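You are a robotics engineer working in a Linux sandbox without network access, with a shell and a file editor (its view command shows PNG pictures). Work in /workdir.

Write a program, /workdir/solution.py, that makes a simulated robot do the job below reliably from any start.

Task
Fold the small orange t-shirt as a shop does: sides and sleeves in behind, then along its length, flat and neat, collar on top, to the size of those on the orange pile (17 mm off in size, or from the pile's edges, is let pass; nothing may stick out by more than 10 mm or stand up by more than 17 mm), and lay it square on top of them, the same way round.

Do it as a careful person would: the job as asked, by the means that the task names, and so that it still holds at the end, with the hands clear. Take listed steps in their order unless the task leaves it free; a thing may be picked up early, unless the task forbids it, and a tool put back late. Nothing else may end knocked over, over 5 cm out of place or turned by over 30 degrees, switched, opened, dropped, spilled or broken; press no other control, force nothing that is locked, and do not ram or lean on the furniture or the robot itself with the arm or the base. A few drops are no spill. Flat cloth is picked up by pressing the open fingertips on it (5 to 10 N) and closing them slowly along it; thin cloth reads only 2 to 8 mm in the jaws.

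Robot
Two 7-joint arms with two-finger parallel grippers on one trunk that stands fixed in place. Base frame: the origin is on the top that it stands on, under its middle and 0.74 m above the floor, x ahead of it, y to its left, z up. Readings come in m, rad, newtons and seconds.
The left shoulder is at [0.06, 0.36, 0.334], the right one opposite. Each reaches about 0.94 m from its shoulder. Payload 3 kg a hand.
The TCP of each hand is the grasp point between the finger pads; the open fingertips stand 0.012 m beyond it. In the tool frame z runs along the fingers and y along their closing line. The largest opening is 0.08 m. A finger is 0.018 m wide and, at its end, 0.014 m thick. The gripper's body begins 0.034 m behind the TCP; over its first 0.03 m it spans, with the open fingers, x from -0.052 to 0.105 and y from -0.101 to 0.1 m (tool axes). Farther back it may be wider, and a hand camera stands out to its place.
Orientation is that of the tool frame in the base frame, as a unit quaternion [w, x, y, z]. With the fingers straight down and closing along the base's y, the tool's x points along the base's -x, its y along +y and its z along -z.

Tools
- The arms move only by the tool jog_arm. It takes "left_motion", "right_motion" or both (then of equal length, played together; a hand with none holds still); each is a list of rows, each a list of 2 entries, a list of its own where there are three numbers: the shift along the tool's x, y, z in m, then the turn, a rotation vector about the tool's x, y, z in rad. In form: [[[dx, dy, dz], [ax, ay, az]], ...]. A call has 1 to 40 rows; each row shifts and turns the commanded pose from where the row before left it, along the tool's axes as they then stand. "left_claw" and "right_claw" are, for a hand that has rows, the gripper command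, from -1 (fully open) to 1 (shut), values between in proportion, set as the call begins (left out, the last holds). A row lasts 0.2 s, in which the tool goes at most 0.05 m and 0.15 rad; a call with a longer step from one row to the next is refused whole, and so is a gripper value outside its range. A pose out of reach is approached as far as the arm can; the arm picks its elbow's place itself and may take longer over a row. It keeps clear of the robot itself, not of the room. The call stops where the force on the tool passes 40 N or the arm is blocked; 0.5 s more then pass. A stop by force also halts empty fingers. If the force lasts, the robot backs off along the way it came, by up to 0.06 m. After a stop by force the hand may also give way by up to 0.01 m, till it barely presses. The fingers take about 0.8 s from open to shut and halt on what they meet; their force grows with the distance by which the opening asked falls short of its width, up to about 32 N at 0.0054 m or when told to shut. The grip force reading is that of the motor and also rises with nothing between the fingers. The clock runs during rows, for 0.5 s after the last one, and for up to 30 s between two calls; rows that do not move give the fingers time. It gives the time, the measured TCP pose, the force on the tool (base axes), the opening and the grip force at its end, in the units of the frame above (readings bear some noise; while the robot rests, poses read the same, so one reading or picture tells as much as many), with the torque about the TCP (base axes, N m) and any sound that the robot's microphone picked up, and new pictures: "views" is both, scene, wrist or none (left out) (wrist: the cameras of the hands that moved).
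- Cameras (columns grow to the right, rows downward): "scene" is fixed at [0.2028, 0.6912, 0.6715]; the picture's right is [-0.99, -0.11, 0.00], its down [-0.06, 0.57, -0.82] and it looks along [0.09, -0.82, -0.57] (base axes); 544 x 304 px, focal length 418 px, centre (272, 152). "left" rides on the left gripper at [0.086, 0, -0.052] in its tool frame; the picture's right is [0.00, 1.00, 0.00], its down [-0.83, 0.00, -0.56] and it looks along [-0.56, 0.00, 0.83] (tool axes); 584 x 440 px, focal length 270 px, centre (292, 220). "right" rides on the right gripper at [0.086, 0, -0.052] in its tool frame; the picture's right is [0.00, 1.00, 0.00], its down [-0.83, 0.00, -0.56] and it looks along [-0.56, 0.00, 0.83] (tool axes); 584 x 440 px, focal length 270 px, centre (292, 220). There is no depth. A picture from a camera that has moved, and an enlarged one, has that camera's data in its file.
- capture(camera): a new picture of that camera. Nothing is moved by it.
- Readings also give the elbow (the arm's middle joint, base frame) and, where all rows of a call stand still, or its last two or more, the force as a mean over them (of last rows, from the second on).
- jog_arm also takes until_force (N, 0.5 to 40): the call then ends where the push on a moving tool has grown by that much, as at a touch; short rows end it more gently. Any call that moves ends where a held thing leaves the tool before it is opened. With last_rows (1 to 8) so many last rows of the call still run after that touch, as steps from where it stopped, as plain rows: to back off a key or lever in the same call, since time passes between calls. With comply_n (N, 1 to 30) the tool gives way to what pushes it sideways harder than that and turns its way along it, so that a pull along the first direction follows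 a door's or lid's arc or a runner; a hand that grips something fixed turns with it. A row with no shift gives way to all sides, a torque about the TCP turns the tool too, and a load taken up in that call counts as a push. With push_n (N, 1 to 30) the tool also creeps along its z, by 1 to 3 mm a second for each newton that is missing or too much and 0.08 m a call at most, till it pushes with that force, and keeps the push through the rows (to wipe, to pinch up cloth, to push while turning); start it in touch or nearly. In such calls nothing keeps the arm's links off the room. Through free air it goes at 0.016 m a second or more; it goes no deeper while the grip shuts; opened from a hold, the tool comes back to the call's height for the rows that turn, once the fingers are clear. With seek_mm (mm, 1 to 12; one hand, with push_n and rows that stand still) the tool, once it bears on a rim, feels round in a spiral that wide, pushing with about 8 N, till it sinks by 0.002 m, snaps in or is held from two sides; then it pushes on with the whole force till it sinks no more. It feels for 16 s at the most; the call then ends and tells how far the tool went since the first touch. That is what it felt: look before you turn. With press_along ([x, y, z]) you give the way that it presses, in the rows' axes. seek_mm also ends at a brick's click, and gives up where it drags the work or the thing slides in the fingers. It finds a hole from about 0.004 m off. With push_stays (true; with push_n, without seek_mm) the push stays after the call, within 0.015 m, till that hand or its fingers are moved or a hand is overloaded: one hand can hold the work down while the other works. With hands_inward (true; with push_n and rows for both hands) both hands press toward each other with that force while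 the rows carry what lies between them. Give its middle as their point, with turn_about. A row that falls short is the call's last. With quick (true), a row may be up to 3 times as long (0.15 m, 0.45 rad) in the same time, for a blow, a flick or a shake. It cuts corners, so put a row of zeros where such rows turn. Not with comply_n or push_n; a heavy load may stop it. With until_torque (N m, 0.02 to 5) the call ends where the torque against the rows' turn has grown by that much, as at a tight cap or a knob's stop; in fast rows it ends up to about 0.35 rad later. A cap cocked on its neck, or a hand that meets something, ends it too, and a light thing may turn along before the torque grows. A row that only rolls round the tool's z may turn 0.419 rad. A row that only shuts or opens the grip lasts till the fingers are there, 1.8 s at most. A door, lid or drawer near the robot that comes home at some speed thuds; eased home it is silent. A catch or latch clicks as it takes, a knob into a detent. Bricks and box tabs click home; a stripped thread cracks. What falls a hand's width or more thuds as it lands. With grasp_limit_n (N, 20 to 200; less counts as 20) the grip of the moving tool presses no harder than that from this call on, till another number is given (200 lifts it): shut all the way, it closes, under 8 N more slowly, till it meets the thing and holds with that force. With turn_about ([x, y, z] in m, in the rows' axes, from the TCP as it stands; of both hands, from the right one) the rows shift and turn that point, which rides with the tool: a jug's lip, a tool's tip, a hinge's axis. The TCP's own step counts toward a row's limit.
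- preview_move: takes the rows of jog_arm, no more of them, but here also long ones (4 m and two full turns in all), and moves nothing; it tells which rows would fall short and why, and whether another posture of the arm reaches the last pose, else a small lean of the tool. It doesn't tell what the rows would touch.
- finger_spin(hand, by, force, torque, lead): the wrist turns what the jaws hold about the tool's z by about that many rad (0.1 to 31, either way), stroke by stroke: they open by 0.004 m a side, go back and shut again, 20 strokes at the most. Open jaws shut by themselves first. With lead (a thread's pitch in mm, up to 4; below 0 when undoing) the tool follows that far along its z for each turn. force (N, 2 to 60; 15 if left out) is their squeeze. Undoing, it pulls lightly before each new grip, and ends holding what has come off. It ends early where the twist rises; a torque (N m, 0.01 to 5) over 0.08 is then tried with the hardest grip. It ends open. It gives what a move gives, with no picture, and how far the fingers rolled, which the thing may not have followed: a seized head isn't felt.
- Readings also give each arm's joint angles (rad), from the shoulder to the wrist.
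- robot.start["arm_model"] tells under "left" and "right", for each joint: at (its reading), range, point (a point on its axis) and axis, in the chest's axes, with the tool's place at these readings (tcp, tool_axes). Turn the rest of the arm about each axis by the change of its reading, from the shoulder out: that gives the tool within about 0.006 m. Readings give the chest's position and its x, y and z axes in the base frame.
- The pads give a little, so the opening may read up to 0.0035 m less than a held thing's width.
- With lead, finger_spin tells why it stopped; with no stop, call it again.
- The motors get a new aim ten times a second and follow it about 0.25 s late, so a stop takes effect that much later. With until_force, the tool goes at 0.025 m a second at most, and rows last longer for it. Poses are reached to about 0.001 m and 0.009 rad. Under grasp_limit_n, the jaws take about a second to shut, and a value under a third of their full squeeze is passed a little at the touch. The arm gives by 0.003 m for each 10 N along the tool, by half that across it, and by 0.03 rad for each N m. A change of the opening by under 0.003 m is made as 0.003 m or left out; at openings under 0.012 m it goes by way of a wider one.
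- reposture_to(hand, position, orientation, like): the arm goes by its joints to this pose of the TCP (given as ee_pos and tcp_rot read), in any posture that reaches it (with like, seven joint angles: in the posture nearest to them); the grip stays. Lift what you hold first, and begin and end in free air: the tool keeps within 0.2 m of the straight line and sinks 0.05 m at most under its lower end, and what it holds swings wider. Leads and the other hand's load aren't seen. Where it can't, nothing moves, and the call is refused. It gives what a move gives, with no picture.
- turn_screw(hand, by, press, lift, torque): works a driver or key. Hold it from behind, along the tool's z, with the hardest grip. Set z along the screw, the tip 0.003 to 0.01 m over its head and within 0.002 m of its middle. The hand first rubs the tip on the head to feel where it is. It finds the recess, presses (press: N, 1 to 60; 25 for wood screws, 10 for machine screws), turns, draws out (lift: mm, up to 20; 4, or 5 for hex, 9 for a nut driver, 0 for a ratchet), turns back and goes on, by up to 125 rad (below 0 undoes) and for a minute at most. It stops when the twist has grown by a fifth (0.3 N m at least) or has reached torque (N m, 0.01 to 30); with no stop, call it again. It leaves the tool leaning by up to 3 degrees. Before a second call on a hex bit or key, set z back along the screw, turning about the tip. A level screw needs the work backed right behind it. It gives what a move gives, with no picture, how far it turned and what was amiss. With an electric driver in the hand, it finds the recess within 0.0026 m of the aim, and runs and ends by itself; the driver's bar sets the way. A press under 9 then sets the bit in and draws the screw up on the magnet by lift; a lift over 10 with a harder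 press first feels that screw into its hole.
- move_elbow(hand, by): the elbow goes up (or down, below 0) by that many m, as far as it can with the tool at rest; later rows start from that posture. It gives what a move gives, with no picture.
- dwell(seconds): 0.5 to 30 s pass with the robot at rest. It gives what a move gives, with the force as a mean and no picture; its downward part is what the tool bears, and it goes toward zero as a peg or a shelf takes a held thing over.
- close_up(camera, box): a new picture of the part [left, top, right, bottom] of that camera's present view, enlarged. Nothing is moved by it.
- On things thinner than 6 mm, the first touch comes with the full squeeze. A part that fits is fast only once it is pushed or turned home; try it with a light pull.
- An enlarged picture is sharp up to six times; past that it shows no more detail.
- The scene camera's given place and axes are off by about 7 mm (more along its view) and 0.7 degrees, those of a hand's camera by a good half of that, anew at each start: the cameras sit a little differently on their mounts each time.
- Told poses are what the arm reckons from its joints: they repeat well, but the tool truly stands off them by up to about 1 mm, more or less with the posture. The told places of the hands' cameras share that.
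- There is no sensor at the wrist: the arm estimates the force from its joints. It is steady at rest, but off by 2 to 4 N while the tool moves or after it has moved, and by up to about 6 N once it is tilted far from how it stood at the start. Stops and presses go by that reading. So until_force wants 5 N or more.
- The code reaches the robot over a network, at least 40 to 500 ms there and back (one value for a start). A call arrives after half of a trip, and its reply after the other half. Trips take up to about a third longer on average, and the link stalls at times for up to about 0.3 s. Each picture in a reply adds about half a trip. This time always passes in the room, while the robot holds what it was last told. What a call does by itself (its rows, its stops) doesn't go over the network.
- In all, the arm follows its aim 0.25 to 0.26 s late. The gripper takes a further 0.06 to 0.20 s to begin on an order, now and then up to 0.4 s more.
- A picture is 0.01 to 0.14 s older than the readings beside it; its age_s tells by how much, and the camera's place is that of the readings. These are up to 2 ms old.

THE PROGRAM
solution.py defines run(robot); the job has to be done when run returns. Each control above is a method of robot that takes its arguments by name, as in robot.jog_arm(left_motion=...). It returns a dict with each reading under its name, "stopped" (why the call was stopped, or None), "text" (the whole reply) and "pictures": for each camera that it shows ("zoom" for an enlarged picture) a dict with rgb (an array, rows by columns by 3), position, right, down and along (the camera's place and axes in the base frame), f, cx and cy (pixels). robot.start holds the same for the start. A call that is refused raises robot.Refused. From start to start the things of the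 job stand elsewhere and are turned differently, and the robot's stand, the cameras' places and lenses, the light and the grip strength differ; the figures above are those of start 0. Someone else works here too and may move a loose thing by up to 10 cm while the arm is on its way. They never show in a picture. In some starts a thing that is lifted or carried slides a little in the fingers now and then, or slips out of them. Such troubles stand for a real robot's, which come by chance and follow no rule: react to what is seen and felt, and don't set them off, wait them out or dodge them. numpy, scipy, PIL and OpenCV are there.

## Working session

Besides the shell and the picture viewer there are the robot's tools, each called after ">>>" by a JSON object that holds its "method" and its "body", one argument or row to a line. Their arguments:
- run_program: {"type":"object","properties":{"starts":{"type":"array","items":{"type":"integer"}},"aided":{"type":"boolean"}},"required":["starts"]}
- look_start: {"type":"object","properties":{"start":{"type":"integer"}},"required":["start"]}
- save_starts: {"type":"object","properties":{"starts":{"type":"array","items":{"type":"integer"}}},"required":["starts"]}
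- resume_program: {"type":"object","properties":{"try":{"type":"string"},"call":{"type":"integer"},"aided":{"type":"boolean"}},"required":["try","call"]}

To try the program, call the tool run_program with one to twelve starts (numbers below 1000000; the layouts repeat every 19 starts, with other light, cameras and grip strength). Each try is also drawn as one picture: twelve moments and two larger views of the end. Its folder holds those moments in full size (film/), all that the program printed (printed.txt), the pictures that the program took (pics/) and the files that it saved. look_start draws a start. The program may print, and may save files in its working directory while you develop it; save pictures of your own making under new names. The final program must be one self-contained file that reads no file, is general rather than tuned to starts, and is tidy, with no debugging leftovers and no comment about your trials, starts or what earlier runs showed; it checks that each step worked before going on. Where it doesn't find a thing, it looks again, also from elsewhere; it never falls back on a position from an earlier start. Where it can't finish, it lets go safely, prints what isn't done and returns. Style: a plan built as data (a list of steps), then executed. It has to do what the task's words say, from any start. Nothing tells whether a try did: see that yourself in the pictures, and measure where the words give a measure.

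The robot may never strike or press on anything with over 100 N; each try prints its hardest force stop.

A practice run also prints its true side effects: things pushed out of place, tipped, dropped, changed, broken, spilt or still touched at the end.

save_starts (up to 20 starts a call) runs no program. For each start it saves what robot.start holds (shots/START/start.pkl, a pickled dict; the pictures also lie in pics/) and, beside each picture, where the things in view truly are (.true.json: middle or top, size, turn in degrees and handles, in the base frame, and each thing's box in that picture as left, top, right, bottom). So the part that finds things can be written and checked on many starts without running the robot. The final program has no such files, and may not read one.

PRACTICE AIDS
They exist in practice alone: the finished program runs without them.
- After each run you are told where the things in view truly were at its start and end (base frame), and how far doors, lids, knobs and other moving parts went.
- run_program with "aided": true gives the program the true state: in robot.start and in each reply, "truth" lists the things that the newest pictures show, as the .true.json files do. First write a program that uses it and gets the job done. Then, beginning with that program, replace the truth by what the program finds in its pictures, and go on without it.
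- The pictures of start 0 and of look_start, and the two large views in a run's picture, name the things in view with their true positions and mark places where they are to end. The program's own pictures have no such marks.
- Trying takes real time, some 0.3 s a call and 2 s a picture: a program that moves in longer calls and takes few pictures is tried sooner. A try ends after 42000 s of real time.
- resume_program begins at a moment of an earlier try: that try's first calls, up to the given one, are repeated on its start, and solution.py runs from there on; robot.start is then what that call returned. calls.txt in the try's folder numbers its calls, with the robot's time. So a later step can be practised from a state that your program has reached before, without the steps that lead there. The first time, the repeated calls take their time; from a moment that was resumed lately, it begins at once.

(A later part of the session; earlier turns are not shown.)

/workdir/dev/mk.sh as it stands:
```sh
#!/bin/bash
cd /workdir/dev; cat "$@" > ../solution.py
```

```bash
cd /workdir/src; ls -la; cat mk.sh; cat a_core.py
```

```text
total 64
drwxr-xr-x 2 agent agent  4096 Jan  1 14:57 .
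drwxr-xr-x 8 agent agent  4096 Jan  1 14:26 ..
-rw-r--r-- 1 agent agent 11836 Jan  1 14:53 a_core.py
-rw-r--r-- 1 agent agent  7844 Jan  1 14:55 b_vision.py
-rw-r--r-- 1 agent agent 21028 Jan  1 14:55 c_job.py
-rwxr-xr-x 1 agent agent    86 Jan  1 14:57 mk.sh
-rw-r--r-- 1 agent agent  2166 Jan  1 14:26 t_reach.py
-rw-r--r-- 1 agent agent  3469 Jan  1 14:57 z_hook.py
#!/bin/bash
cd /workdir/src; cat a_core.py b_vision.py c_job.py "$@" > ../solution.py
"""Fold a t-shirt as a shop does and lay it on the pile of folded ones.

Positions are in the table frame: the base frame turned so that x runs along the working
mat, away from the robot, and y across it, away from the table's open edge. Lengths are in
metres and angles in degrees. The job is the list PLAN at the end of the file.
"""
from collections import namedtuple

import cv2
import numpy as np
from scipy import ndimage
from scipy.spatial.transform import Rotation
from scipy.stats import theilslopes

LEFT, RIGHT = "left", "right"
HANDS = (LEFT, RIGHT)
UP = np.array([0.0, 0.0, 1.0])
STILL = [[0.0, 0.0, 0.0], [0.0, 0.0, 0.0]]


class Setback(Exception):
    """A step did not work."""


# ---------------------------------------------------------------- geometry

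def point(x, y, z=0.0):
    return np.array([x, y, z], float)


def level(p, z=0.0):
    return point(p[0], p[1], z)


def span(v):
    return float(np.hypot(v[0], v[1]))


def heading(angle):
    return point(np.cos(np.radians(angle)), np.sin(np.radians(angle)))


def bearing(v):
    return float(np.degrees(np.arctan2(v[1], v[0])))


def wrap(angle, period=360.0):
    return (angle + period / 2) % period - period / 2


def turn(axis, angle):
    return Rotation.from_rotvec(np.radians(angle) * np.asarray(axis, float)).as_matrix()


def facing(yaw, pitch=0.0):
    """Fingers down, closing across `yaw`; with `pitch` they point forward along it."""
    return turn(UP, yaw) @ turn((0, -1, 0), pitch) @ np.diag([-1.0, 1.0, -1.0])


def leaning(rotation, toward, angle):
    """The same hand with its wrist tipped toward a horizontal direction."""
    return turn(np.cross(UP, toward), angle) @ rotation


def yaw_of(rotation):
    return bearing(rotation[:, 1]) - 90.0


def closing_yaw(direction, near):
    """Of the two yaws that close the fingers along a direction, the one next to `near`."""
    return near + wrap(bearing(direction) - 90 - near, 180)


class Frame:
    """A place on the table with a direction `along` and one `across`, to its right."""

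    def __init__(self, origin, angle):
        self.origin, self.angle = level(origin), angle
        self.along, self.across = heading(angle), heading(angle - 90)

    def at(self, along, across, z=0.0):
        return self.origin + along * self.along + across * self.across + z * UP

    def local(self, points):
        offset = np.asarray(points)[..., :2] - self.origin[:2]
        return offset @ self.along[:2], offset @ self.across[:2]


# ---------------------------------------------------------------- the arms

class Arm:
    """Kinematics of one arm in the base frame, to choose postures with the elbow up."""

    def __init__(self, model, chest):
        self.rest = np.array(model["at"])
        self.low, self.high = np.array(model["range"]).T
        self.points = np.array(model["point"]) + chest
        self.axes = np.array(model["axis"], float)
        self.axes /= np.linalg.norm(self.axes, axis=1)[:, None]
        self.tcp = np.array(model["tcp"]) + chest
        self.tool = Rotation.from_matrix(np.array(model["tool_axes"]).T).as_matrix()
        self.shoulder = self.points[0]

    def forward(self, joints):
        turns = Rotation.from_rotvec(self.axes * (joints - self.rest)[:, None]).as_matrix()
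        rotation, shift, points, axes = np.eye(3), np.zeros(3), [], []
        for step, pivot, axis in zip(turns, self.points, self.axes):
            points.append(rotation @ pivot + shift)
            axes.append(rotation @ axis)
            shift = shift + rotation @ (pivot - step @ pivot)
            rotation = rotation @ step
        return rotation @ self.tcp + shift, rotation @ self.tool, np.array(points), np.array(axes)

    def posture(self, position, rotation):
        """Joint angles for a pose with the upper arm untwisted, or None where it is out of reach."""
        azimuth = np.radians(bearing(position - self.shoulder))
        free = [0, 1, 3, 4, 5, 6]
        for wrist in (-0.8, -2.6, 1.0):
            joints = np.array([-azimuth, 0.2, 0.0, 2.2, 0.0, 0.6, wrist])
            for _ in range(60):
                tcp, tool, points, axes = self.forward(joints)
                error = np.r_[position - tcp, Rotation.from_matrix(rotation @ tool.T).as_rotvec()]
                if np.abs(error).max() < 5e-4:
                    return joints
                jacobian = np.vstack([np.cross(axes, tcp - points).T, axes.T])[:, free]
                step = jacobian.T @ np.linalg.solve(jacobian @ jacobian.T + 1e-5 * np.eye(6), error)
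                joints[free] += step * 0.4 / max(np.abs(step).max(), 0.4)
                joints = np.clip(joints, self.low + 0.04, self.high - 0.04)
        return None


class Rig:
    """The robot, commanded in the table frame."""

    FINGERTIP = 0.012                    # beyond the TCP
    WRIST = 0.207                        # behind the TCP
    WRIST_REACH = (0.31, 0.76)           # from the shoulder
    CAMERA = point(0.086, 0.0, -0.052)   # in the tool frame
    CAMERA_PITCH = -23.0                 # keeps the fingers out of the middle of a top view

    def __init__(self, robot, table_angle):
        self.robot, self.now = robot, dict(robot.start)
        self.axes = turn(UP, table_angle)
        self.holding = set()
        chest = np.array(self.now["chest position"])
        self.arms = {hand: Arm(self.now["arm_model"][hand], chest) for hand in HANDS}

    def call(self, tool, **arguments):
        try:
            reply = getattr(self.robot, tool)(**arguments)
        except self.robot.Refused as refusal:
            raise Setback(f"{tool} was refused: {refusal}") from refusal
        self.now.update(reply)
        return reply

    def position(self, hand):
        return self.axes.T @ np.array(self.now[hand + "_ee_pos"])

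    def rotation(self, hand):
        return self.axes.T @ Rotation.from_quat(np.roll(self.now[hand + "_tcp_rot"], -1)).as_matrix()

    def shoulder(self, hand):
        return self.axes.T @ self.arms[hand].shoulder

    def within_reach(self, hand, position, rotation):
        """The rotation, tipped as little as needed to keep the wrist in the arm's range."""
        outward = heading(bearing(position - self.shoulder(hand)))
        for angle in sorted(range(-60, 40, 3), key=abs):
            tipped = leaning(rotation, outward, angle)
            reach = np.linalg.norm(position - self.WRIST * tipped[:, 2] - self.shoulder(hand))
            if self.WRIST_REACH[0] <= reach <= self.WRIST_REACH[1]:
                return tipped
        return rotation

    def rows(self, paths, step):
        """jog_arm rows that take the hands through their poses in time with each other."""
        legs = {}
        for hand, poses in paths.items():
            position, rotation = self.position(hand), self.rotation(hand)
            legs[hand] = []
            for goal, aim in poses:
                aim = rotation if aim is None else self.within_reach(hand, goal, aim)
                twist = Rotation.from_matrix(rotation.T @ aim).as_rotvec()
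                legs[hand].append((rotation, goal - position, twist))
                position, rotation = goal, aim
        rows = {hand: [] for hand in paths}
        for together in zip(*legs.values()):
            count = 1 + int(max(max(np.linalg.norm(shift) / step, np.linalg.norm(twist) / 0.14)
                                for _, shift, twist in together))
            for hand, (rotation, shift, twist) in zip(legs, together):
                for done in range(count):
                    tool = rotation @ Rotation.from_rotvec(twist * done / count).as_matrix()
                    rows[hand].append([(tool.T @ shift / count).tolist(), (twist / count).tolist()])
        return rows

    def move(self, paths, step=0.045, opening=None, rest=0, **touch):
        """Go through {hand: [(position, rotation or None), ...]}; True if ended by a touch."""
        rows = {hand: part + [STILL] * rest for hand, part in self.rows(paths, step).items()}
        claws = {} if opening is None else {hand + "_claw": 1 - opening / 0.04 for hand in paths}
        for first in range(0, len(next(iter(rows.values()))), 40):
            motions = {hand + "_motion": part[first:first + 40] for hand, part in rows.items()}
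            stopped = self.call("jog_arm", **motions, **claws, **touch)["stopped"]
            self.check_grips()
            if stopped and touch:
                return True
            if stopped:
                raise Setback(f"the arm was stopped: {stopped}")
        for hand, poses in paths.items():
            if not touch and np.linalg.norm(self.position(hand) - poses[-1][0]) > 0.03:
                raise Setback(f"the {hand} hand did not get to its place")
        return False

    def shift(self, shifts, **options):
        """Move hands by a list of offsets from where they are, without turning them."""
        paths = {hand: [(self.position(hand) + offset, None) for offset in offsets]
                 for hand, offsets in shifts.items()}
        return self.move(paths, **options)

    def travel(self, hand, position, rotation):
        """Take an empty hand through free air to a pose, with the elbow up if there is a way."""
        rotation = self.within_reach(hand, position, rotation)
        place, tool = self.axes @ position, self.axes @ rotation
        joints = self.arms[hand].posture(place, tool)
        orientation = np.roll(Rotation.from_matrix(tool).as_quat(), 1)
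        like = {} if joints is None else {"like": joints.tolist()}
        try:
            reply = self.call("reposture_to", hand=hand, position=place.tolist(),
                              orientation=orientation.tolist(), **like)
        except Setback:
            self.move({hand: [(position, rotation)]})
            return
        if reply["stopped"]:
            raise Setback(f"the arm was stopped: {reply['stopped']}")

    def check_grips(self):
        lost = {hand for hand in self.holding if self.now[hand + "_grip_width"] < 0.0006}
        self.holding -= lost
        if lost:
            raise Setback(f"no cloth in the {' and '.join(sorted(lost))} hand")

    def pinch(self, grips, opening=0.04):
        """Press open fingertips on the cloth at {hand: (place, rotation)} and shut them."""
        self.move({hand: [(place + 0.07 * UP, rotation)] for hand, (place, rotation) in grips.items()},
                  opening=opening)
        self.move({hand: [(place + 0.017 * UP, None)] for hand, (place, _) in grips.items()}, step=0.02)
        still = {hand + "_motion": [STILL] * 2 for hand in grips}
        self.call("jog_arm", **still, push_n=6)
        self.call("jog_arm", **still, **{hand + "_claw": 1 for hand in grips}, push_n=6)
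        self.holding |= set(grips)
        self.check_grips()

    def release(self, ways, opening=0.026):
        """Open a little, slip off the cloth's edge by {hand: offset} and rise, opening fully."""
        self.holding -= set(ways)
        self.shift({hand: [0 * UP] for hand in ways}, opening=opening, rest=1)
        self.shift({hand: [way, way + 0.06 * UP] for hand, way in ways.items()}, step=0.03)
        self.shift({hand: [0.07 * UP] for hand in ways}, opening=0.08)

    def look(self, hand, centre, half, height, yaw, slant=0.0):
        """A picture of `half` to either side of `centre`, from `height` and `slant` off the vertical."""
        rotation = facing(yaw, self.CAMERA_PITCH + slant)
        camera = level(centre, height) - height * np.tan(np.radians(slant)) * heading(yaw)
        self.travel(hand, camera - rotation @ self.CAMERA, rotation)
        wide = min(270 * half / height, 292)
        high = min(0.85 * wide, 168)
        box = [int(292 - wide), int(168 - high), int(292 + wide), int(168 + high)]
        return Picture(self.call("close_up", camera=hand, box=box)["pictures"]["zoom"], self.axes)
```

```bash
cd /workdir/src; cat b_vision.py; cat z_hook.py
```

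```text
# ---------------------------------------------------------------- seeing

GRID = 0.002                 # of the top views
PILE_TOP = 0.046

Pile = namedtuple("Pile", "frame length width")          # frame: its middle, toward the collars
Edge = namedtuple("Edge", "offset slope wobble")         # a straight side in a frame


def disc(radius):
    size = 2 * int(round(radius / GRID)) + 1
    return cv2.getStructuringElement(cv2.MORPH_ELLIPSE, (size, size))


def opened(mask, radius):
    return cv2.morphologyEx(mask.astype(np.uint8), cv2.MORPH_OPEN, disc(radius)) > 0


def closed(mask, radius):
    return cv2.morphologyEx(mask.astype(np.uint8), cv2.MORPH_CLOSE, disc(radius),
                            borderType=cv2.BORDER_CONSTANT, borderValue=0) > 0


def patches(mask, least_area):
    """The connected parts of a mask, the largest first."""
    labels, _ = ndimage.label(mask)
    areas = np.bincount(labels.ravel())[1:] * GRID ** 2
    return [labels == index + 1 for index in np.argsort(-areas) if areas[index] >= least_area]


class Picture:
    """A camera picture with its camera's place in the table frame."""

    def __init__(self, data, axes):
        self.rgb, self.focal, self.centre = data["rgb"], data["f"], np.array([data["cx"], data["cy"]])
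        self.position = axes.T @ np.array(data["position"])
        self.basis = axes.T @ np.array([data["right"], data["down"], data["along"]]).T

    def pixels(self, points):
        seen = (points - self.position) @ self.basis
        return self.centre + self.focal * seen[..., :2] / np.maximum(seen[..., 2:], 1e-3)


class TopView:
    """A picture redrawn to scale on a level plane, with its colours sorted."""

    def __init__(self, picture, z):
        x, y = np.meshgrid(np.arange(-0.15, 1.0, GRID), np.arange(-0.65, 0.2, GRID), indexing="ij")
        self.picture, self.z = picture, z
        self.points = np.stack([x, y, np.full_like(x, z)], -1)
        pixels = (picture.pixels(self.points) - 0.5).astype(np.float32)
        smooth = cv2.GaussianBlur(picture.rgb, (0, 0), 0.7)
        self.rgb = cv2.remap(smooth, pixels[..., 0], pixels[..., 1], cv2.INTER_LINEAR)
        self.seen = np.all((pixels >= 0) & (pixels <= np.array(picture.rgb.shape[1::-1]) - 1), -1)
        red, green, blue = np.moveaxis(self.rgb.astype(np.float32) + 3, -1, 0)
        self.blueness = (blue - red) / (blue + red)
        self.orange = self.seen & ((red - green) / (red + green) > 0.19) & (self.blueness < -0.34)
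        self.lightness = green + blue

    def cloth(self):
        """Orange cloth with its print, without specks."""
        return opened(ndimage.binary_fill_holes(self.orange), 0.004)

    def hidden_by(self, pile):
        """Where the pile appears in this view."""
        camera, mask = self.picture.position, np.zeros(self.seen.shape, np.uint8)
        corners = np.array([pile.frame.at(a * (pile.length / 2 + 0.012), b * (pile.width / 2 + 0.012), z)
                            for a in (-1, 1) for b in (-1, 1) for z in (0.006, PILE_TOP)])
        shown = camera + (corners - camera) * (self.z - camera[2]) / (corners[:, 2:] - camera[2])
        cells = ((shown - self.points[0, 0])[:, 1::-1] / GRID).astype(np.int32)
        return cv2.fillConvexPoly(mask, cv2.convexHull(cells), 1) > 0


class Shape:
    """The outline of the shirt in a top view."""

    def __init__(self, view, mask):
        self.view, self.mask = view, mask
        self.points = view.points[mask][:, :2]
        self.middle = level(self.points.mean(0))

    def tip(self, direction, allowed=None):
        """The outermost point toward a direction, and the way that the cloth points there."""
        points = self.points if allowed is None else self.points[allowed]
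        reach = points @ direction[:2]
        tip = points[reach > reach.max() - 0.003].mean(0)
        around = self.points[np.linalg.norm(self.points - tip, axis=1) < 0.05]
        return level(tip), heading(bearing(tip - around.mean(0)))

    def edge(self, frame, side, low, high):
        """The left (-1) or right (1) side between two distances along a frame."""
        along, across = frame.local(self.points)
        stations = np.arange(low, high, 0.005)
        slices = [across[np.abs(along - station) < 0.0025] for station in stations]
        if min(len(part) for part in slices) == 0:
            raise Setback("the shirt does not lie where it should")
        outermost = np.array([side * (side * part).max() for part in slices])
        slope, offset = theilslopes(outermost, stations, method="joint")[:2]
        return Edge(offset, slope, np.abs(outermost - offset - slope * stations).max())

    def ends(self, frame, half_width):
        """Where the cloth begins and ends along a frame, within a band around its axis."""
        along, across = frame.local(self.points)
        slices = [along[np.abs(across - station) < 0.0025]
                  for station in np.arange(-half_width, half_width, 0.005)]
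        if min(len(part) for part in slices) == 0:
            raise Setback("the shirt does not lie where it should")
        return (np.percentile([part.min() for part in slices], 35),
                np.percentile([part.max() for part in slices], 85))


def find_mat(picture):
    """The turn of the mat in the table frame, and y of the table's open edge beside it."""
    view = TopView(picture, 0.0)
    lit = view.seen & (view.lightness > 30)
    blue = lit & (view.blueness > np.percentile(view.blueness[lit], 96) - 0.14)
    parts = patches(opened(blue, 0.008), 0.01)
    if not parts:
        raise Setback("the mat is not in view")
    points = view.points[np.any(parts, 0)][:, :2]
    angle = cv2.minAreaRect(points.astype(np.float32))[2]
    middle, rim = points[:, 0].mean(), points[:, 1].min()
    band = np.abs(view.points[:, 0, 0] - middle) < 0.1
    beyond = (view.points[0, :, 1] < rim - 0.012) & (view.points[0, :, 1] > rim - 0.08)
    profile = np.median(view.blueness[band][:, beyond], 0)
    drop = ndimage.gaussian_filter1d(profile, 1.5, order=1)
    return wrap(angle, 90), float(view.points[0, beyond, 1][np.argmax(drop)])


def find_pile(picture):
    """The folded shirts: an orange rectangle with white print near its fold, or None."""
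    view = TopView(picture, PILE_TOP)
    cloth = ndimage.binary_fill_holes(closed(view.orange, 0.006))
    best, most = None, 0.002
    for core in patches(opened(cloth, 0.045), 0.015):
        mask = opened(cloth & (cv2.dilate(core.astype(np.uint8), disc(0.05)) > 0), 0.008)
        mask = max(patches(mask, 0.0), key=lambda part: (part & core).sum())
        centre, size, angle = cv2.minAreaRect(view.points[mask][:, :2].astype(np.float32))
        white = mask & ~view.orange & (view.lightness > 1.6 * np.median(view.lightness[mask]))
        boxy = mask.sum() * GRID ** 2 > 0.76 * size[0] * size[1] and max(size) < 0.29
        if boxy and white.sum() * GRID ** 2 > most:
            frame = Frame(centre, angle if size[0] > size[1] else angle + 90)
            if frame.local(view.points[white])[0].mean() > 0:
                frame = Frame(centre, frame.angle + 180)
            best, most = Pile(frame, max(size), min(size)), white.sum() * GRID ** 2
    return best


def find_shirt(picture, pile, near=None, z=0.006):
    """The loose shirt: the largest cloth beside the pile, or the one next to a place."""
    view = TopView(picture, z)
    cloth = view.cloth()
    if pile is not None:
        cloth &= ~view.hidden_by(pile)
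    shapes = [Shape(view, part & cloth) for part in patches(closed(cloth, 0.018), 0.005)]
    shapes = [shape for shape in shapes if shape.middle[0] < 0.6 or pile is None]
    if not shapes:
        raise Setback("the shirt is not in view")
    if near is None:
        return shapes[0]
    return min(shapes, key=lambda shape: np.linalg.norm(shape.points - near[:2], axis=1).min())


# ================================================================ DEVELOPMENT HOOK
import pickle, time, traceback, builtins
np.set_printoptions(precision=3, suppress=True, linewidth=200)
DBG = dict(n=0, calls=0, step='', t0=time.time())
def log(*a):
    with open('log.txt', 'a') as f: builtins.print(*a, file=f)
def print(*a): log('PRINT', *a)
def _truth(rig):
    t = rig.now.get('truth') or []
    return t['things'] if isinstance(t, dict) else t
def _shirt(rig):
    for x in _truth(rig):
        if x['name'].startswith('small'):
            return 'open %.2f top %.3f corners %s' % (x['lies_open'], x['top_z'], str(np.array(x['own_corners'] + [x['neck']]) @ rig.axes).replace('\n', ''))
_call = Rig.call
def call(self, tool, **a):
    r = _call(self, tool, **a); DBG['calls'] += 1
    notes = [l for l in r['text'].split('\n') if 'out of reach' in l or 'stopped' in l]
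    if notes: log('   note', DBG['calls'], tool, notes)
    if tool == 'jog_arm' and ('push_n' in a and any(k.endswith('claw') for k in a) or 'until_force' in a):
        log('   touch', DBG['calls'], *[(h[0], self.position(h), self.now[h + '_grip_width'], self.now[h + '_wrist_force']) for h in HANDS if h + '_motion' in a], 'gap %.3f' % span(self.position(LEFT) - self.position(RIGHT)))
    if tool == 'close_up':
        DBG['n'] += 1; name = '%02d_%s' % (DBG['n'], DBG['step'])
        pickle.dump(dict(pic=r['pictures']['zoom'], truth=r.get('truth'), axes=self.axes, hands={h: self.position(h) for h in HANDS}), open(name + '.pkl', 'wb'))
        log('   pic', name, _shirt(self))
    return r
Rig.call = call
_pinch = Rig.pinch
def pinch(self, grips, **k):
    log('   pinch', {h[0]: (p, round(yaw_of(R))) for h, (p, R) in grips.items()}); return _pinch(self, grips, **k)
Rig.pinch = pinch
_read_flat = read_flat
def read_flat(job, shirt):
    f = _read_flat(job, shirt); log('   flat', f.frame.origin, round(f.frame.angle, 1), f.hem_corner, f.sleeve_tip, f.fault); return f
_read_strip = read_strip
def read_strip(*a):
    f = _read_strip(*a); log('   strip', f[0].origin, round(f[0].angle, 1), np.array(f[1:])); return f
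def _state(job):
    def enc(v):
        if isinstance(v, Frame): return ('Frame', v.origin.tolist(), v.angle)
        if isinstance(v, tuple) and hasattr(v, '_fields'): return (type(v).__name__,) + tuple(enc(x) for x in v)
        return v.tolist() if isinstance(v, (np.ndarray, np.generic)) else v
    return {**{k: enc(v) for k, v in vars(job).items() if k != 'rig'}, 'holding': sorted(job.rig.holding)}
def _wrap(fn):
    def go(job):
        DBG['step'] = fn.__name__; rig = job.rig
        log('STEP', fn.__name__, 'call', DBG['calls'], 't=%.0f' % rig.now['time_s'], 'real %.0f' % (time.time() - DBG['t0']), *[(h[0], rig.now[h + '_grip_width']) for h in sorted(rig.holding)])
        with open('states.txt', 'a') as f: builtins.print(DBG['calls'], fn.__name__, _state(job), file=f)
        if fn.__name__ in STOP_AT or time.time() - DBG['t0'] > REAL_LIMIT: raise StopIteration
        return fn(job)
    go.__name__ = fn.__name__
    return go
STOP_AT, REAL_LIMIT, RESUME = (), 1e9, None
_W = {s.action: _wrap(s.action) for s in PLAN}
for _f, _g in _W.items(): globals()[_f.__name__] = _g
PLAN = [Step(s.name, _W[s.action], _W[s.again_from]) for s in PLAN]
_run = run
def run(robot):
    try: _run(robot)
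    except StopIteration: log('STOPPED')
    except Exception: log(traceback.format_exc()); raise
    log('END real %.0f' % (time.time() - DBG['t0']))
```

```bash
cd /workdir/src; cat c_job.py
```

```text
# ---------------------------------------------------------------- the job

HALF_BODY = 0.15             # the flat shirt, from its middle to a side seam
HALF_SPAN = 0.25             # ... and to the tip of a sleeve
SLEEVE_ALONG = 0.30          # from the hem to the tip of a sleeve
BITE = 0.027                 # of cloth from an edge that a pinch takes in
FOLD_ROUND = 0.008           # by which a side fold bulges beyond its line
BOARD_HALF = 0.115           # of the board under the pile, across

PARKED = {LEFT: (point(0.62, 0.08, 0.32), facing(-30)),
          RIGHT: (point(0.03, -0.60, 0.30), facing(-20))}

Step = namedtuple("Step", "name action again_from")


class Job:
    """What is known of the table, and where the work is to be done on it."""

    def __init__(self, robot):
        self.rig = Rig(robot, table_angle=45.0)
        self.table_edge = None       # y of the open edge
        self.site = None             # hem's middle of the flat shirt, toward the collar
        self.strip_site = None       # the same once both sides are folded
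        self.pile = None
        self.pushed = 0.0            # how far the board is from its own place
        self.flat = None             # the shirt as last seen flat
        self.side_span = 0.285       # between the hands that hold one side
        self.packet = None           # fold's middle of the folded shirt, toward the collar

    def park(self, *hands):
        for hand in hands:
            if np.linalg.norm(self.rig.position(hand) - PARKED[hand][0]) > 0.01:
                self.rig.travel(hand, *PARKED[hand])

    def on_table(self, place, margin=0.04):
        return point(place[0], max(place[1], self.table_edge + margin), place[2])

    def see_shirt(self, hand, centre, half, height, yaw, slant=0.0, z=0.006):
        """Look for the shirt at a place; where it isn't seen, once more from higher up."""
        try:
            return find_shirt(self.rig.look(hand, centre, half, height, yaw, slant), self.pile, centre, z)
        except Setback:
            return find_shirt(self.rig.look(hand, centre, 0.45, 0.5, yaw, slant), self.pile, centre, z)

    def see_pile(self):
        """Find the pile anew from straight above it, widening the view if it has gone."""
        for half, height in ((0.2, 0.34), (0.4, 0.5), (0.2, 0.34)):
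            frame = self.pile.frame
            found = find_pile(self.rig.look(LEFT, frame.origin, half, height, frame.angle - 90))
            if found is not None:
                self.pile = found
                if span(found.frame.origin - frame.origin) < 0.04:
                    return found
        raise Setback("the pile is not in view")


def survey(job):
    """Find the mat, the table's edge and the pile, and choose where to fold."""
    rig = job.rig
    rig.shift({hand: [0 * UP] for hand in HANDS}, opening=0.08)
    job.park(RIGHT)
    for centre in (point(0.40, -0.18), point(0.55, -0.12), point(0.45, -0.28)):
        picture = rig.look(LEFT, centre, 0.6, 0.55, -90)
        job.pile = find_pile(picture)
        if job.pile is not None:
            break
    else:
        raise Setback("the pile is not in view")
    angle, job.table_edge = find_mat(picture)
    if abs(angle) > 2:
        rig.axes = turn(UP, angle) @ rig.axes
        raise Setback("the table stands turned")
    sleeve = Frame(point(0.09, max(job.table_edge + 0.03, -0.36)), 163)
    job.site = Frame(sleeve.at(-SLEEVE_ALONG, HALF_SPAN), 163)
    middle = max(job.table_edge + 0.11, -0.29)
    job.strip_site = Frame(point(0.565 + 0.5 * middle, middle), 180)
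    job.park(LEFT)


def pick_up(job):
    """Pinch the point that sticks out most and lift the shirt clear of the table."""
    rig = job.rig
    shirt = job.see_shirt(RIGHT, point(0.27, -0.2), 0.45, 0.52, 0)
    x, y = shirt.points.T
    allowed = ((y > job.table_edge + 0.02) & (np.hypot(x, y) > 0.17)
               & (np.linalg.norm(shirt.points - rig.shoulder(RIGHT)[:2], axis=1) > 0.29)
               & (np.linalg.norm(shirt.points - job.pile.frame.origin[:2], axis=1) > 0.22))
    if not allowed.any():
        raise Setback("the shirt lies out of reach")
    outward = shirt.points[allowed] - shirt.middle[:2]
    tip, way = shirt.tip(heading(bearing(outward[np.argmax(np.hypot(*outward.T))])), allowed)
    rig.pinch({RIGHT: (tip - 0.008 * way + 0.003 * UP, facing(closing_yaw(way, 30)))})
    hanging = facing(closing_yaw(heading(35), yaw_of(rig.rotation(RIGHT))))
    rig.move({RIGHT: [(level(tip, 0.1), None), (level(shirt.middle, 0.35), None),
                      (point(0.12, -0.24, 0.54), hanging)]})


def push_board(job, distance):
    """Slide the board with the pile away from the robot, or toward it, by its edge."""
    rig, start = job.rig, job.pile.frame
    way = np.sign(distance) * start.across
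    hand = facing(bearing(way) if distance > 0 else bearing(start.across) - 180, 8)
    begin = start.origin - (BOARD_HALF + 0.04) * way + 0.0155 * UP
    end = begin + (0.031 + abs(distance)) * way
    rig.travel(LEFT, begin + 0.14 * UP, hand)
    rig.move({LEFT: [(begin + 0.06 * UP, hand)]})
    if rig.move({LEFT: [(begin, None)]}, step=0.005, until_force=12):
        rig.shift({LEFT: [0.12 * UP]})
        raise Setback("the fingers met something beside the board")
    rig.move({LEFT: [(end, None)]}, step=0.012)
    rig.shift({LEFT: [-0.02 * way, -0.03 * way + 0.15 * UP]})
    job.pile = job.pile._replace(frame=Frame(start.origin + abs(distance) * way, start.angle))
    job.pushed += (job.see_pile().frame.origin - start.origin) @ start.across


def room_lacking(job):
    """How far the board must slide for the hands to clear the pile at the hem."""
    frame = job.pile.frame
    nearest = min(frame.at(end * job.pile.length / 2, -job.pile.width / 2)[0] for end in (-1, 1))
    return (job.strip_site.origin[0] + 0.11 - nearest) / frame.across[0]


def make_room(job):
    if room_lacking(job) > 0:
        job.see_pile()
        if room_lacking(job) > 0.005:
            push_board(job, room_lacking(job) + 0.005)
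        if room_lacking(job) > 0.015:
            raise Setback("the pile is still in the way")
    job.park(LEFT)


def drag_out(job, hand, start, end):
    """Lower the hanging shirt on a shallow path, so that its lowest corner trails behind."""
    rotation = facing(closing_yaw(end - start, yaw_of(job.rig.rotation(hand))))
    job.rig.move({hand: [(start, rotation)]}, rest=1)
    job.rig.move({hand: [(level(start + part * (end - start), start[2] + part ** 1.5 * (end - start)[2]), rotation)
                         for part in (0.25, 0.5, 0.75, 1.0)]}, step=0.04)


def draw_out_right(job):
    end = job.on_table(point(0.09, -0.36, 0.08))
    drag_out(job, RIGHT, point(0.45, -0.07, 0.53), end)
    job.rig.move({RIGHT: [(level(end, 0.04), None)]})
    job.rig.release({RIGHT: 0.01 * heading(215)}, opening=0.04)
    job.park(RIGHT)


def take_tip(job, hand, guess, toward, yaw, check=None):
    """Pinch the outermost point of the cloth toward a bearing, looking anew after a miss."""
    for tries_left in (2, 1, 0):
        shirt = job.see_shirt(hand, guess, 0.2, 0.3, yaw, slant=18)
        tip, way = shirt.tip(heading(toward))
        if tip[1] < job.table_edge + 0.012:
            raise Setback("the corner hangs over the table's edge")
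        if check is not None:
            check(tip)
        way = heading(toward + np.clip(wrap(bearing(way) - toward), -35, 35))
        try:
            return job.rig.pinch({hand: (tip - 0.007 * way, facing(closing_yaw(way, yaw)))})
        except Setback:
            if not tries_left:
                raise
            job.rig.shift({hand: [0.1 * UP]}, opening=0.08)
            guess = tip


def take_first_corner(job):
    take_tip(job, LEFT, point(0.33, -0.15), 35, -55)


def draw_out_left(job):
    here = job.rig.position(LEFT)
    start = job.on_table(point(0.12, -0.32, 0.53))
    job.rig.move({LEFT: [(level(here + 0.1 * (start - here), 0.12), None),
                         (level(here + 0.6 * (start - here), 0.42), None)]})
    drag_out(job, LEFT, start, point(0.47, -0.06, 0.2))


def take_opposite_corner(job):
    def far_enough(tip):
        if span(tip - job.rig.position(LEFT)) < 0.28:
            raise Setback("the left hand does not hold a corner")

    take_tip(job, RIGHT, point(0.2, -0.25), 215, -50, far_enough)


def lay_doubled(job):
    """Stretch the diagonal and lay the shirt down doubled, with a free sleeve trailing."""
    rig, line, way = job.rig, heading(-82), heading(8)
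    left, right = rig.position(LEFT), rig.position(RIGHT)
    gap = min(np.linalg.norm(left - right), 0.37)
    start = point(0.21, -0.05, 0.38)
    turned = {LEFT: facing(-12), RIGHT: facing(8)}
    midway = point(0.36, -0.05, 0.36)
    rig.move({LEFT: [(level(left, 0.26), None), (midway, facing(-30)), (start, turned[LEFT])],
              RIGHT: [(level(left, 0.2) + gap * heading(bearing(right - left)), None),
                      (midway + gap * heading(-115), facing(-20)), (start + gap * line, turned[RIGHT])]})
    rig.move({RIGHT: [(start + 0.45 * line, None)]}, step=0.005, until_force=6)
    gap = span(rig.position(RIGHT) - rig.position(LEFT)) - 0.015
    path = [level(start + ahead * way, z) for ahead, z in ((0.0, 0.33), (0.06, 0.29), (0.17, 0.2))]
    rig.move({LEFT: [(place, turned[LEFT]) for place in path + [point(0.47, -0.06, 0.12)]],
              RIGHT: [(place + gap * line, turned[RIGHT]) for place in path]
              + [(point(0.46, -0.44, 0.12), turned[RIGHT])]}, step=0.035)
    rig.move({RIGHT: [(job.on_table(point(0.44, -0.42, 0.045)), None)]}, step=0.035)
    rig.release({RIGHT: 0.005 * line}, opening=0.04)


def take_other_sleeve(job):
    def sticks_out(tip):
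        if (tip - level(job.rig.position(LEFT))) @ heading(151) < 0.075:
            raise Setback("the left hand does not hold the hem")

    take_tip(job, RIGHT, point(0.25, -0.16), 151, 40, sticks_out)
    job.side_span = 0.285


def lay_flat(job):
    """Hang the shirt by one side, lay it out and fold that side over in the same sweep."""
    rig, site = job.rig, job.site
    yaw, apart = site.angle - 180, np.sqrt(job.side_span ** 2 - 0.095 ** 2)
    hem_end, sleeve_end = (job.pile.width + 2 * (BITE - FOLD_ROUND) - BITE - half for half in (HALF_BODY, HALF_SPAN))
    sweep = [  # across and height of the hem hand, of the sleeve hand; lean of each toward the collar's line
        (-0.12, 0.42, -0.12, 0.515, 0, 0), (-0.36, 0.41, -0.36, 0.505, 0, 0), (-0.36, 0.375, -0.36, 0.47, 0, 0),
        (-0.24, 0.335, -0.235, 0.43, 0, 0), (-0.06, 0.22, -0.03, 0.315, 0, 0), (0.087, 0.10, 0.137, 0.19, 0, 0),
        (0.10, 0.05, 0.115, 0.135, 0, 0), (0.08, 0.045, 0.035, 0.11, 3, 5),
        (hem_end + 0.01, 0.033, sleeve_end + 0.03, 0.065, 6, 10), (hem_end, 0.024, sleeve_end, 0.028, 8, 15)]
    paths = {LEFT: [(site.at(0.02, row[0], row[1]), leaning(facing(yaw), -site.across, row[4])) for row in sweep],
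             RIGHT: [(site.at(0.02 + apart, row[2], row[3]), leaning(facing(yaw), -site.across, row[5]))
                     for row in sweep]}
    rise = {hand: [(level(0.7 * rig.position(hand) + 0.3 * paths[hand][0][0], z), None)]
            for hand, z in ((LEFT, 0.17), (RIGHT, 0.19))}
    rig.move({hand: rise[hand] + paths[hand][:2] for hand in HANDS}, rest=1)
    rig.move({hand: paths[hand][2:] for hand in HANDS}, step=0.032)
    rig.release({hand: -0.02 * site.across for hand in HANDS})


Flat = namedtuple("Flat", "frame hem_corner sleeve_tip fault")


def read_flat(job, shirt):
    """Measure the shirt that lies with one side folded; `fault` tells what is wrong with it."""
    site, width = job.site, job.pile.width
    hem, _ = shirt.ends(site, 0.05)
    fold = shirt.edge(site, 1, hem + 0.04, hem + 0.32)
    frame = Frame(site.at(hem, fold.offset + fold.slope * hem - width / 2),
                  site.angle - np.degrees(np.arctan(fold.slope)))
    hem, top = shirt.ends(frame, 0.06)
    frame = Frame(frame.at(hem, 0), frame.angle)
    seam = shirt.edge(frame, -1, 0.05, 0.18)
    corner = np.array(frame.local(shirt.tip(heading(frame.angle + 135))[0]))
    sleeve = np.array(frame.local(shirt.tip(heading(frame.angle + 70))[0]))
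    along, across = frame.local(shirt.view.points)
    chest = (along > 0.13) & (along < 0.31) & (np.abs(across + 0.01) < 0.06)
    faults = {
        "it lies face up": (~shirt.view.orange[chest]).mean() > 0.03,
        "its length is off": not 0.365 < top - hem < 0.42,
        "the fold is crooked": fold.wobble > 0.012 or abs(seam.slope) > 0.1,
        "the fold is off its line": abs(seam.offset + 0.12 * seam.slope + HALF_BODY) > 0.022,
        "the hem's corner is tucked in": span(corner - (0.0, seam.offset)) > 0.028,
        "the sleeve is not spread": span(sleeve - (SLEEVE_ALONG, seam.offset + 0.3 * seam.slope - 0.1)) > 0.04}
    return Flat(frame, corner, sleeve, ", ".join(fault for fault, found in faults.items() if found))


def take_free_side(job):
    """Pinch hem corner and sleeve tip of the unfolded side; lay it anew if it lies wrong."""
    rig = job.rig
    job.park(RIGHT)
    shirt = job.see_shirt(LEFT, job.site.at(0.2, -0.06), 0.3, 0.48, -90)
    flat = job.flat = read_flat(job, shirt)
    hem = flat.frame.at(flat.hem_corner[0] + 0.018, flat.hem_corner[1] + 0.007)
    sleeve = flat.frame.at(flat.sleeve_tip[0] - 0.006, flat.sleeve_tip[1] + 0.008)
    job.side_span = span(sleeve - hem)
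    if not 0.24 < job.side_span < 0.34 or min(hem[1], sleeve[1]) < job.table_edge + 0.008:
        raise Setback("the shirt has not opened out")
    rotation = facing(flat.frame.angle - 180)
    rig.travel(LEFT, level(hem, 0.12), rotation)
    rig.travel(RIGHT, level(sleeve, 0.12), rotation)
    rig.pinch({LEFT: (hem, rotation), RIGHT: (sleeve, rotation)})
    if flat.fault:
        print("Laying the shirt anew:", flat.fault)
        return lay_flat
    return None


def fold_second_side(job):
    """Draw the shirt to the table's edge by the held side, then fold that side over."""
    rig, site, half = job.rig, job.strip_site, job.pile.width / 2
    upright, paths = facing(site.angle - 180), {}
    for hand, lean, height in ((LEFT, 15, 0.024), (RIGHT, 30, 0.03)):
        along, across = job.flat.frame.local(rig.position(hand))
        line = half - FOLD_ROUND
        radius = -across - (BITE - 0.007) - line
        paths[hand] = [(level(rig.position(hand), 0.025), None), (site.at(along, -line - radius, 0.025), upright)]
        for part in np.linspace(0, 1, 7)[1:]:
            z = 0.02 + 0.8 * radius * np.sin(np.pi * part) + (height - 0.02) * part
            paths[hand].append((site.at(along, -line - radius * np.cos(np.pi * part), z),
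                                leaning(upright, site.across, lean * part)))
    rig.move(paths, step=0.028)
    rig.release({hand: 0.022 * site.across for hand in HANDS})


def read_strip(shirt, guess, length):
    """Frame (at the end nearer the pile), length and width of the shirt with both sides in."""
    begin, _ = shirt.ends(guess, 0.04)
    left, right = (shirt.edge(guess, side, begin + 0.03, begin + length - 0.05) for side in (-1, 1))
    slope, offset = (left.slope + right.slope) / 2, (left.offset + right.offset) / 2
    frame = Frame(guess.at(begin, offset + slope * begin), guess.angle - np.degrees(np.arctan(slope)))
    begin, end = shirt.ends(frame, 0.06)
    width = right.offset - left.offset + (right.slope - left.slope) * length / 2
    return Frame(frame.at(begin, 0), frame.angle), end - begin, width


def fold_hem_up(job):
    """With both hands, fold the hem over toward the collar to the length of the pile."""
    rig = job.rig
    job.park(RIGHT)
    shirt = job.see_shirt(LEFT, job.strip_site.at(0.2, 0), 0.26, 0.42, -90, z=0.01)
    frame, length, width = read_strip(shirt, job.strip_site, 0.39)
    if abs(width - job.pile.width) > 0.03:
        raise Setback(f"the sides are folded to a width of {width:.3f} m")
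    hands = {LEFT: (0.055, facing(frame.angle - 270, 22)), RIGHT: (-0.055, facing(frame.angle - 90, 25))}
    for hand, (across, rotation) in hands.items():
        rig.travel(hand, frame.at(0.008, 2 * across, 0.13), rotation)
    rig.pinch({hand: (frame.at(0.008, across, 0.003), rotation) for hand, (across, rotation) in hands.items()},
              opening=0.046)
    radius = length - job.pile.length - 0.018
    rig.move({hand: [(frame.at(0.008 + radius * (1 - np.cos(np.pi * part)), across,
                               0.016 + 0.75 * radius * np.sin(np.pi * part) + 0.028 * part), rotation)
                     for part in np.linspace(0, 1, 9)[1:]]
              for hand, (across, rotation) in hands.items()}, step=0.032)
    rig.release({hand: 0.015 * frame.along for hand in HANDS})
    rig.shift({hand: [0.08 * np.sign(across) * frame.across - 0.08 * frame.along]
               for hand, (across, _) in hands.items()})
    job.packet = Frame(frame.at(length - job.pile.length, 0), frame.angle)
    job.park(RIGHT)


def return_board(job):
    for _ in range(3):
        job.see_pile()
        if abs(job.pushed) < 0.02:
            return
        push_board(job, -job.pushed)
    if abs(job.pushed) > 0.04:
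        raise Setback("the board is not back in its place")


def lay_on_pile(job):
    """Lift the folded shirt by its fold, so that it turns over, and lay it on the pile."""
    rig, pile = job.rig, job.pile
    shirt = job.see_shirt(LEFT, job.packet.at(0.11, 0), 0.19, 0.32, -90, z=0.018)
    frame, length, width = read_strip(shirt, job.packet, job.pile.length)
    print(f"The folded shirt measures {length:.3f} by {width:.3f} m.")
    rotation = facing(frame.angle - 270)
    rig.travel(LEFT, frame.at(0.01, 0, 0.13), rotation)
    rig.pinch({LEFT: (frame.at(0.01, 0, 0.006), rotation)}, opening=0.056)
    over = facing(pile.frame.angle - 90)
    collar = pile.length / 2
    rig.move({LEFT: [(frame.at(0.04, 0, 0.1), None), (frame.at(0.16, 0, 0.24), None),
                     (frame.at(0.16, 0, 0.33), None), (pile.frame.at(collar + 0.02, 0, 0.33), over)]},
             step=0.035, rest=2)
    sweep = [(collar + 0.02, 0.27), (collar - 0.03, 0.24), (collar - 0.11, 0.18), (collar - 0.17, 0.125),
             (0.02 - collar, 0.08)]
    rig.move({LEFT: [(pile.frame.at(along, 0, z), over) for along, z in sweep]}, step=0.022)
    rig.release({LEFT: -0.02 * pile.frame.along}, opening=0.05)


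def check_pile(job):
    frame = job.pile.frame
    job.rig.look(LEFT, frame.origin, 0.2, 0.36, frame.angle - 90)
    job.park(LEFT)


PLAN = [
    Step("find the mat and the pile", survey, survey),
    Step("pick the shirt up", pick_up, pick_up),
    Step("slide the pile out of the way", make_room, pick_up),
    Step("draw the shirt out with the right hand", draw_out_right, pick_up),
    Step("take its trailing corner", take_first_corner, pick_up),
    Step("draw it out with the left hand", draw_out_left, pick_up),
    Step("take the opposite corner", take_opposite_corner, pick_up),
    Step("lay it down doubled", lay_doubled, pick_up),
    Step("take the other sleeve", take_other_sleeve, pick_up),
    Step("lay it flat and fold one side in", lay_flat, pick_up),
    Step("take the other side", take_free_side, pick_up),
    Step("fold the other side in", fold_second_side, pick_up),
    Step("fold it along its length", fold_hem_up, pick_up),
    Step("slide the pile back", return_board, return_board),
    Step("lay the shirt on the pile", lay_on_pile, pick_up),
    Step("check that it lies square", check_pile, check_pile),
]
MOST_REPEATS = 8


def let_go(job):
    """Put down whatever is held in the middle of the table and take the hands away."""
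    rig = job.rig
    spots = {LEFT: point(0.38, -0.14, 0.06), RIGHT: point(0.17, -0.22, 0.06)}
    for _ in range(3):
        try:
            free = [hand for hand in HANDS if hand not in rig.holding]
            for hand in free:
                rig.shift({hand: [0 * UP, max(0.2 - rig.position(hand)[2], 0) * UP]}, opening=0.08)
            job.park(*free)
            if rig.holding:
                rig.move({hand: [(level(spots[hand], max(rig.position(hand)[2], 0.2)), None), (spots[hand], None)]
                          for hand in rig.holding})
                rig.release({hand: 0 * UP for hand in rig.holding}, opening=0.05)
            return job.park(*HANDS)
        except Setback as setback:
            print("While letting go:", setback)


def run(robot):
    job = Job(robot)
    actions = [step.action for step in PLAN]
    index, repeats = 0, 0
    while index < len(PLAN):
        step = PLAN[index]
        try:
            back_to = step.action(job)
        except Setback as setback:
            print(f"Could not {step.name}: {setback}.")
            let_go(job)
            back_to = step.again_from
        repeats += back_to is not None
        if repeats > MOST_REPEATS:
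            let_go(job)
            print("Not done:", "; ".join(left.name for left in PLAN[index:]))
            return
        index = index + 1 if back_to is None else actions.index(back_to)
    print("The shirt is folded and lies on the pile.")
```

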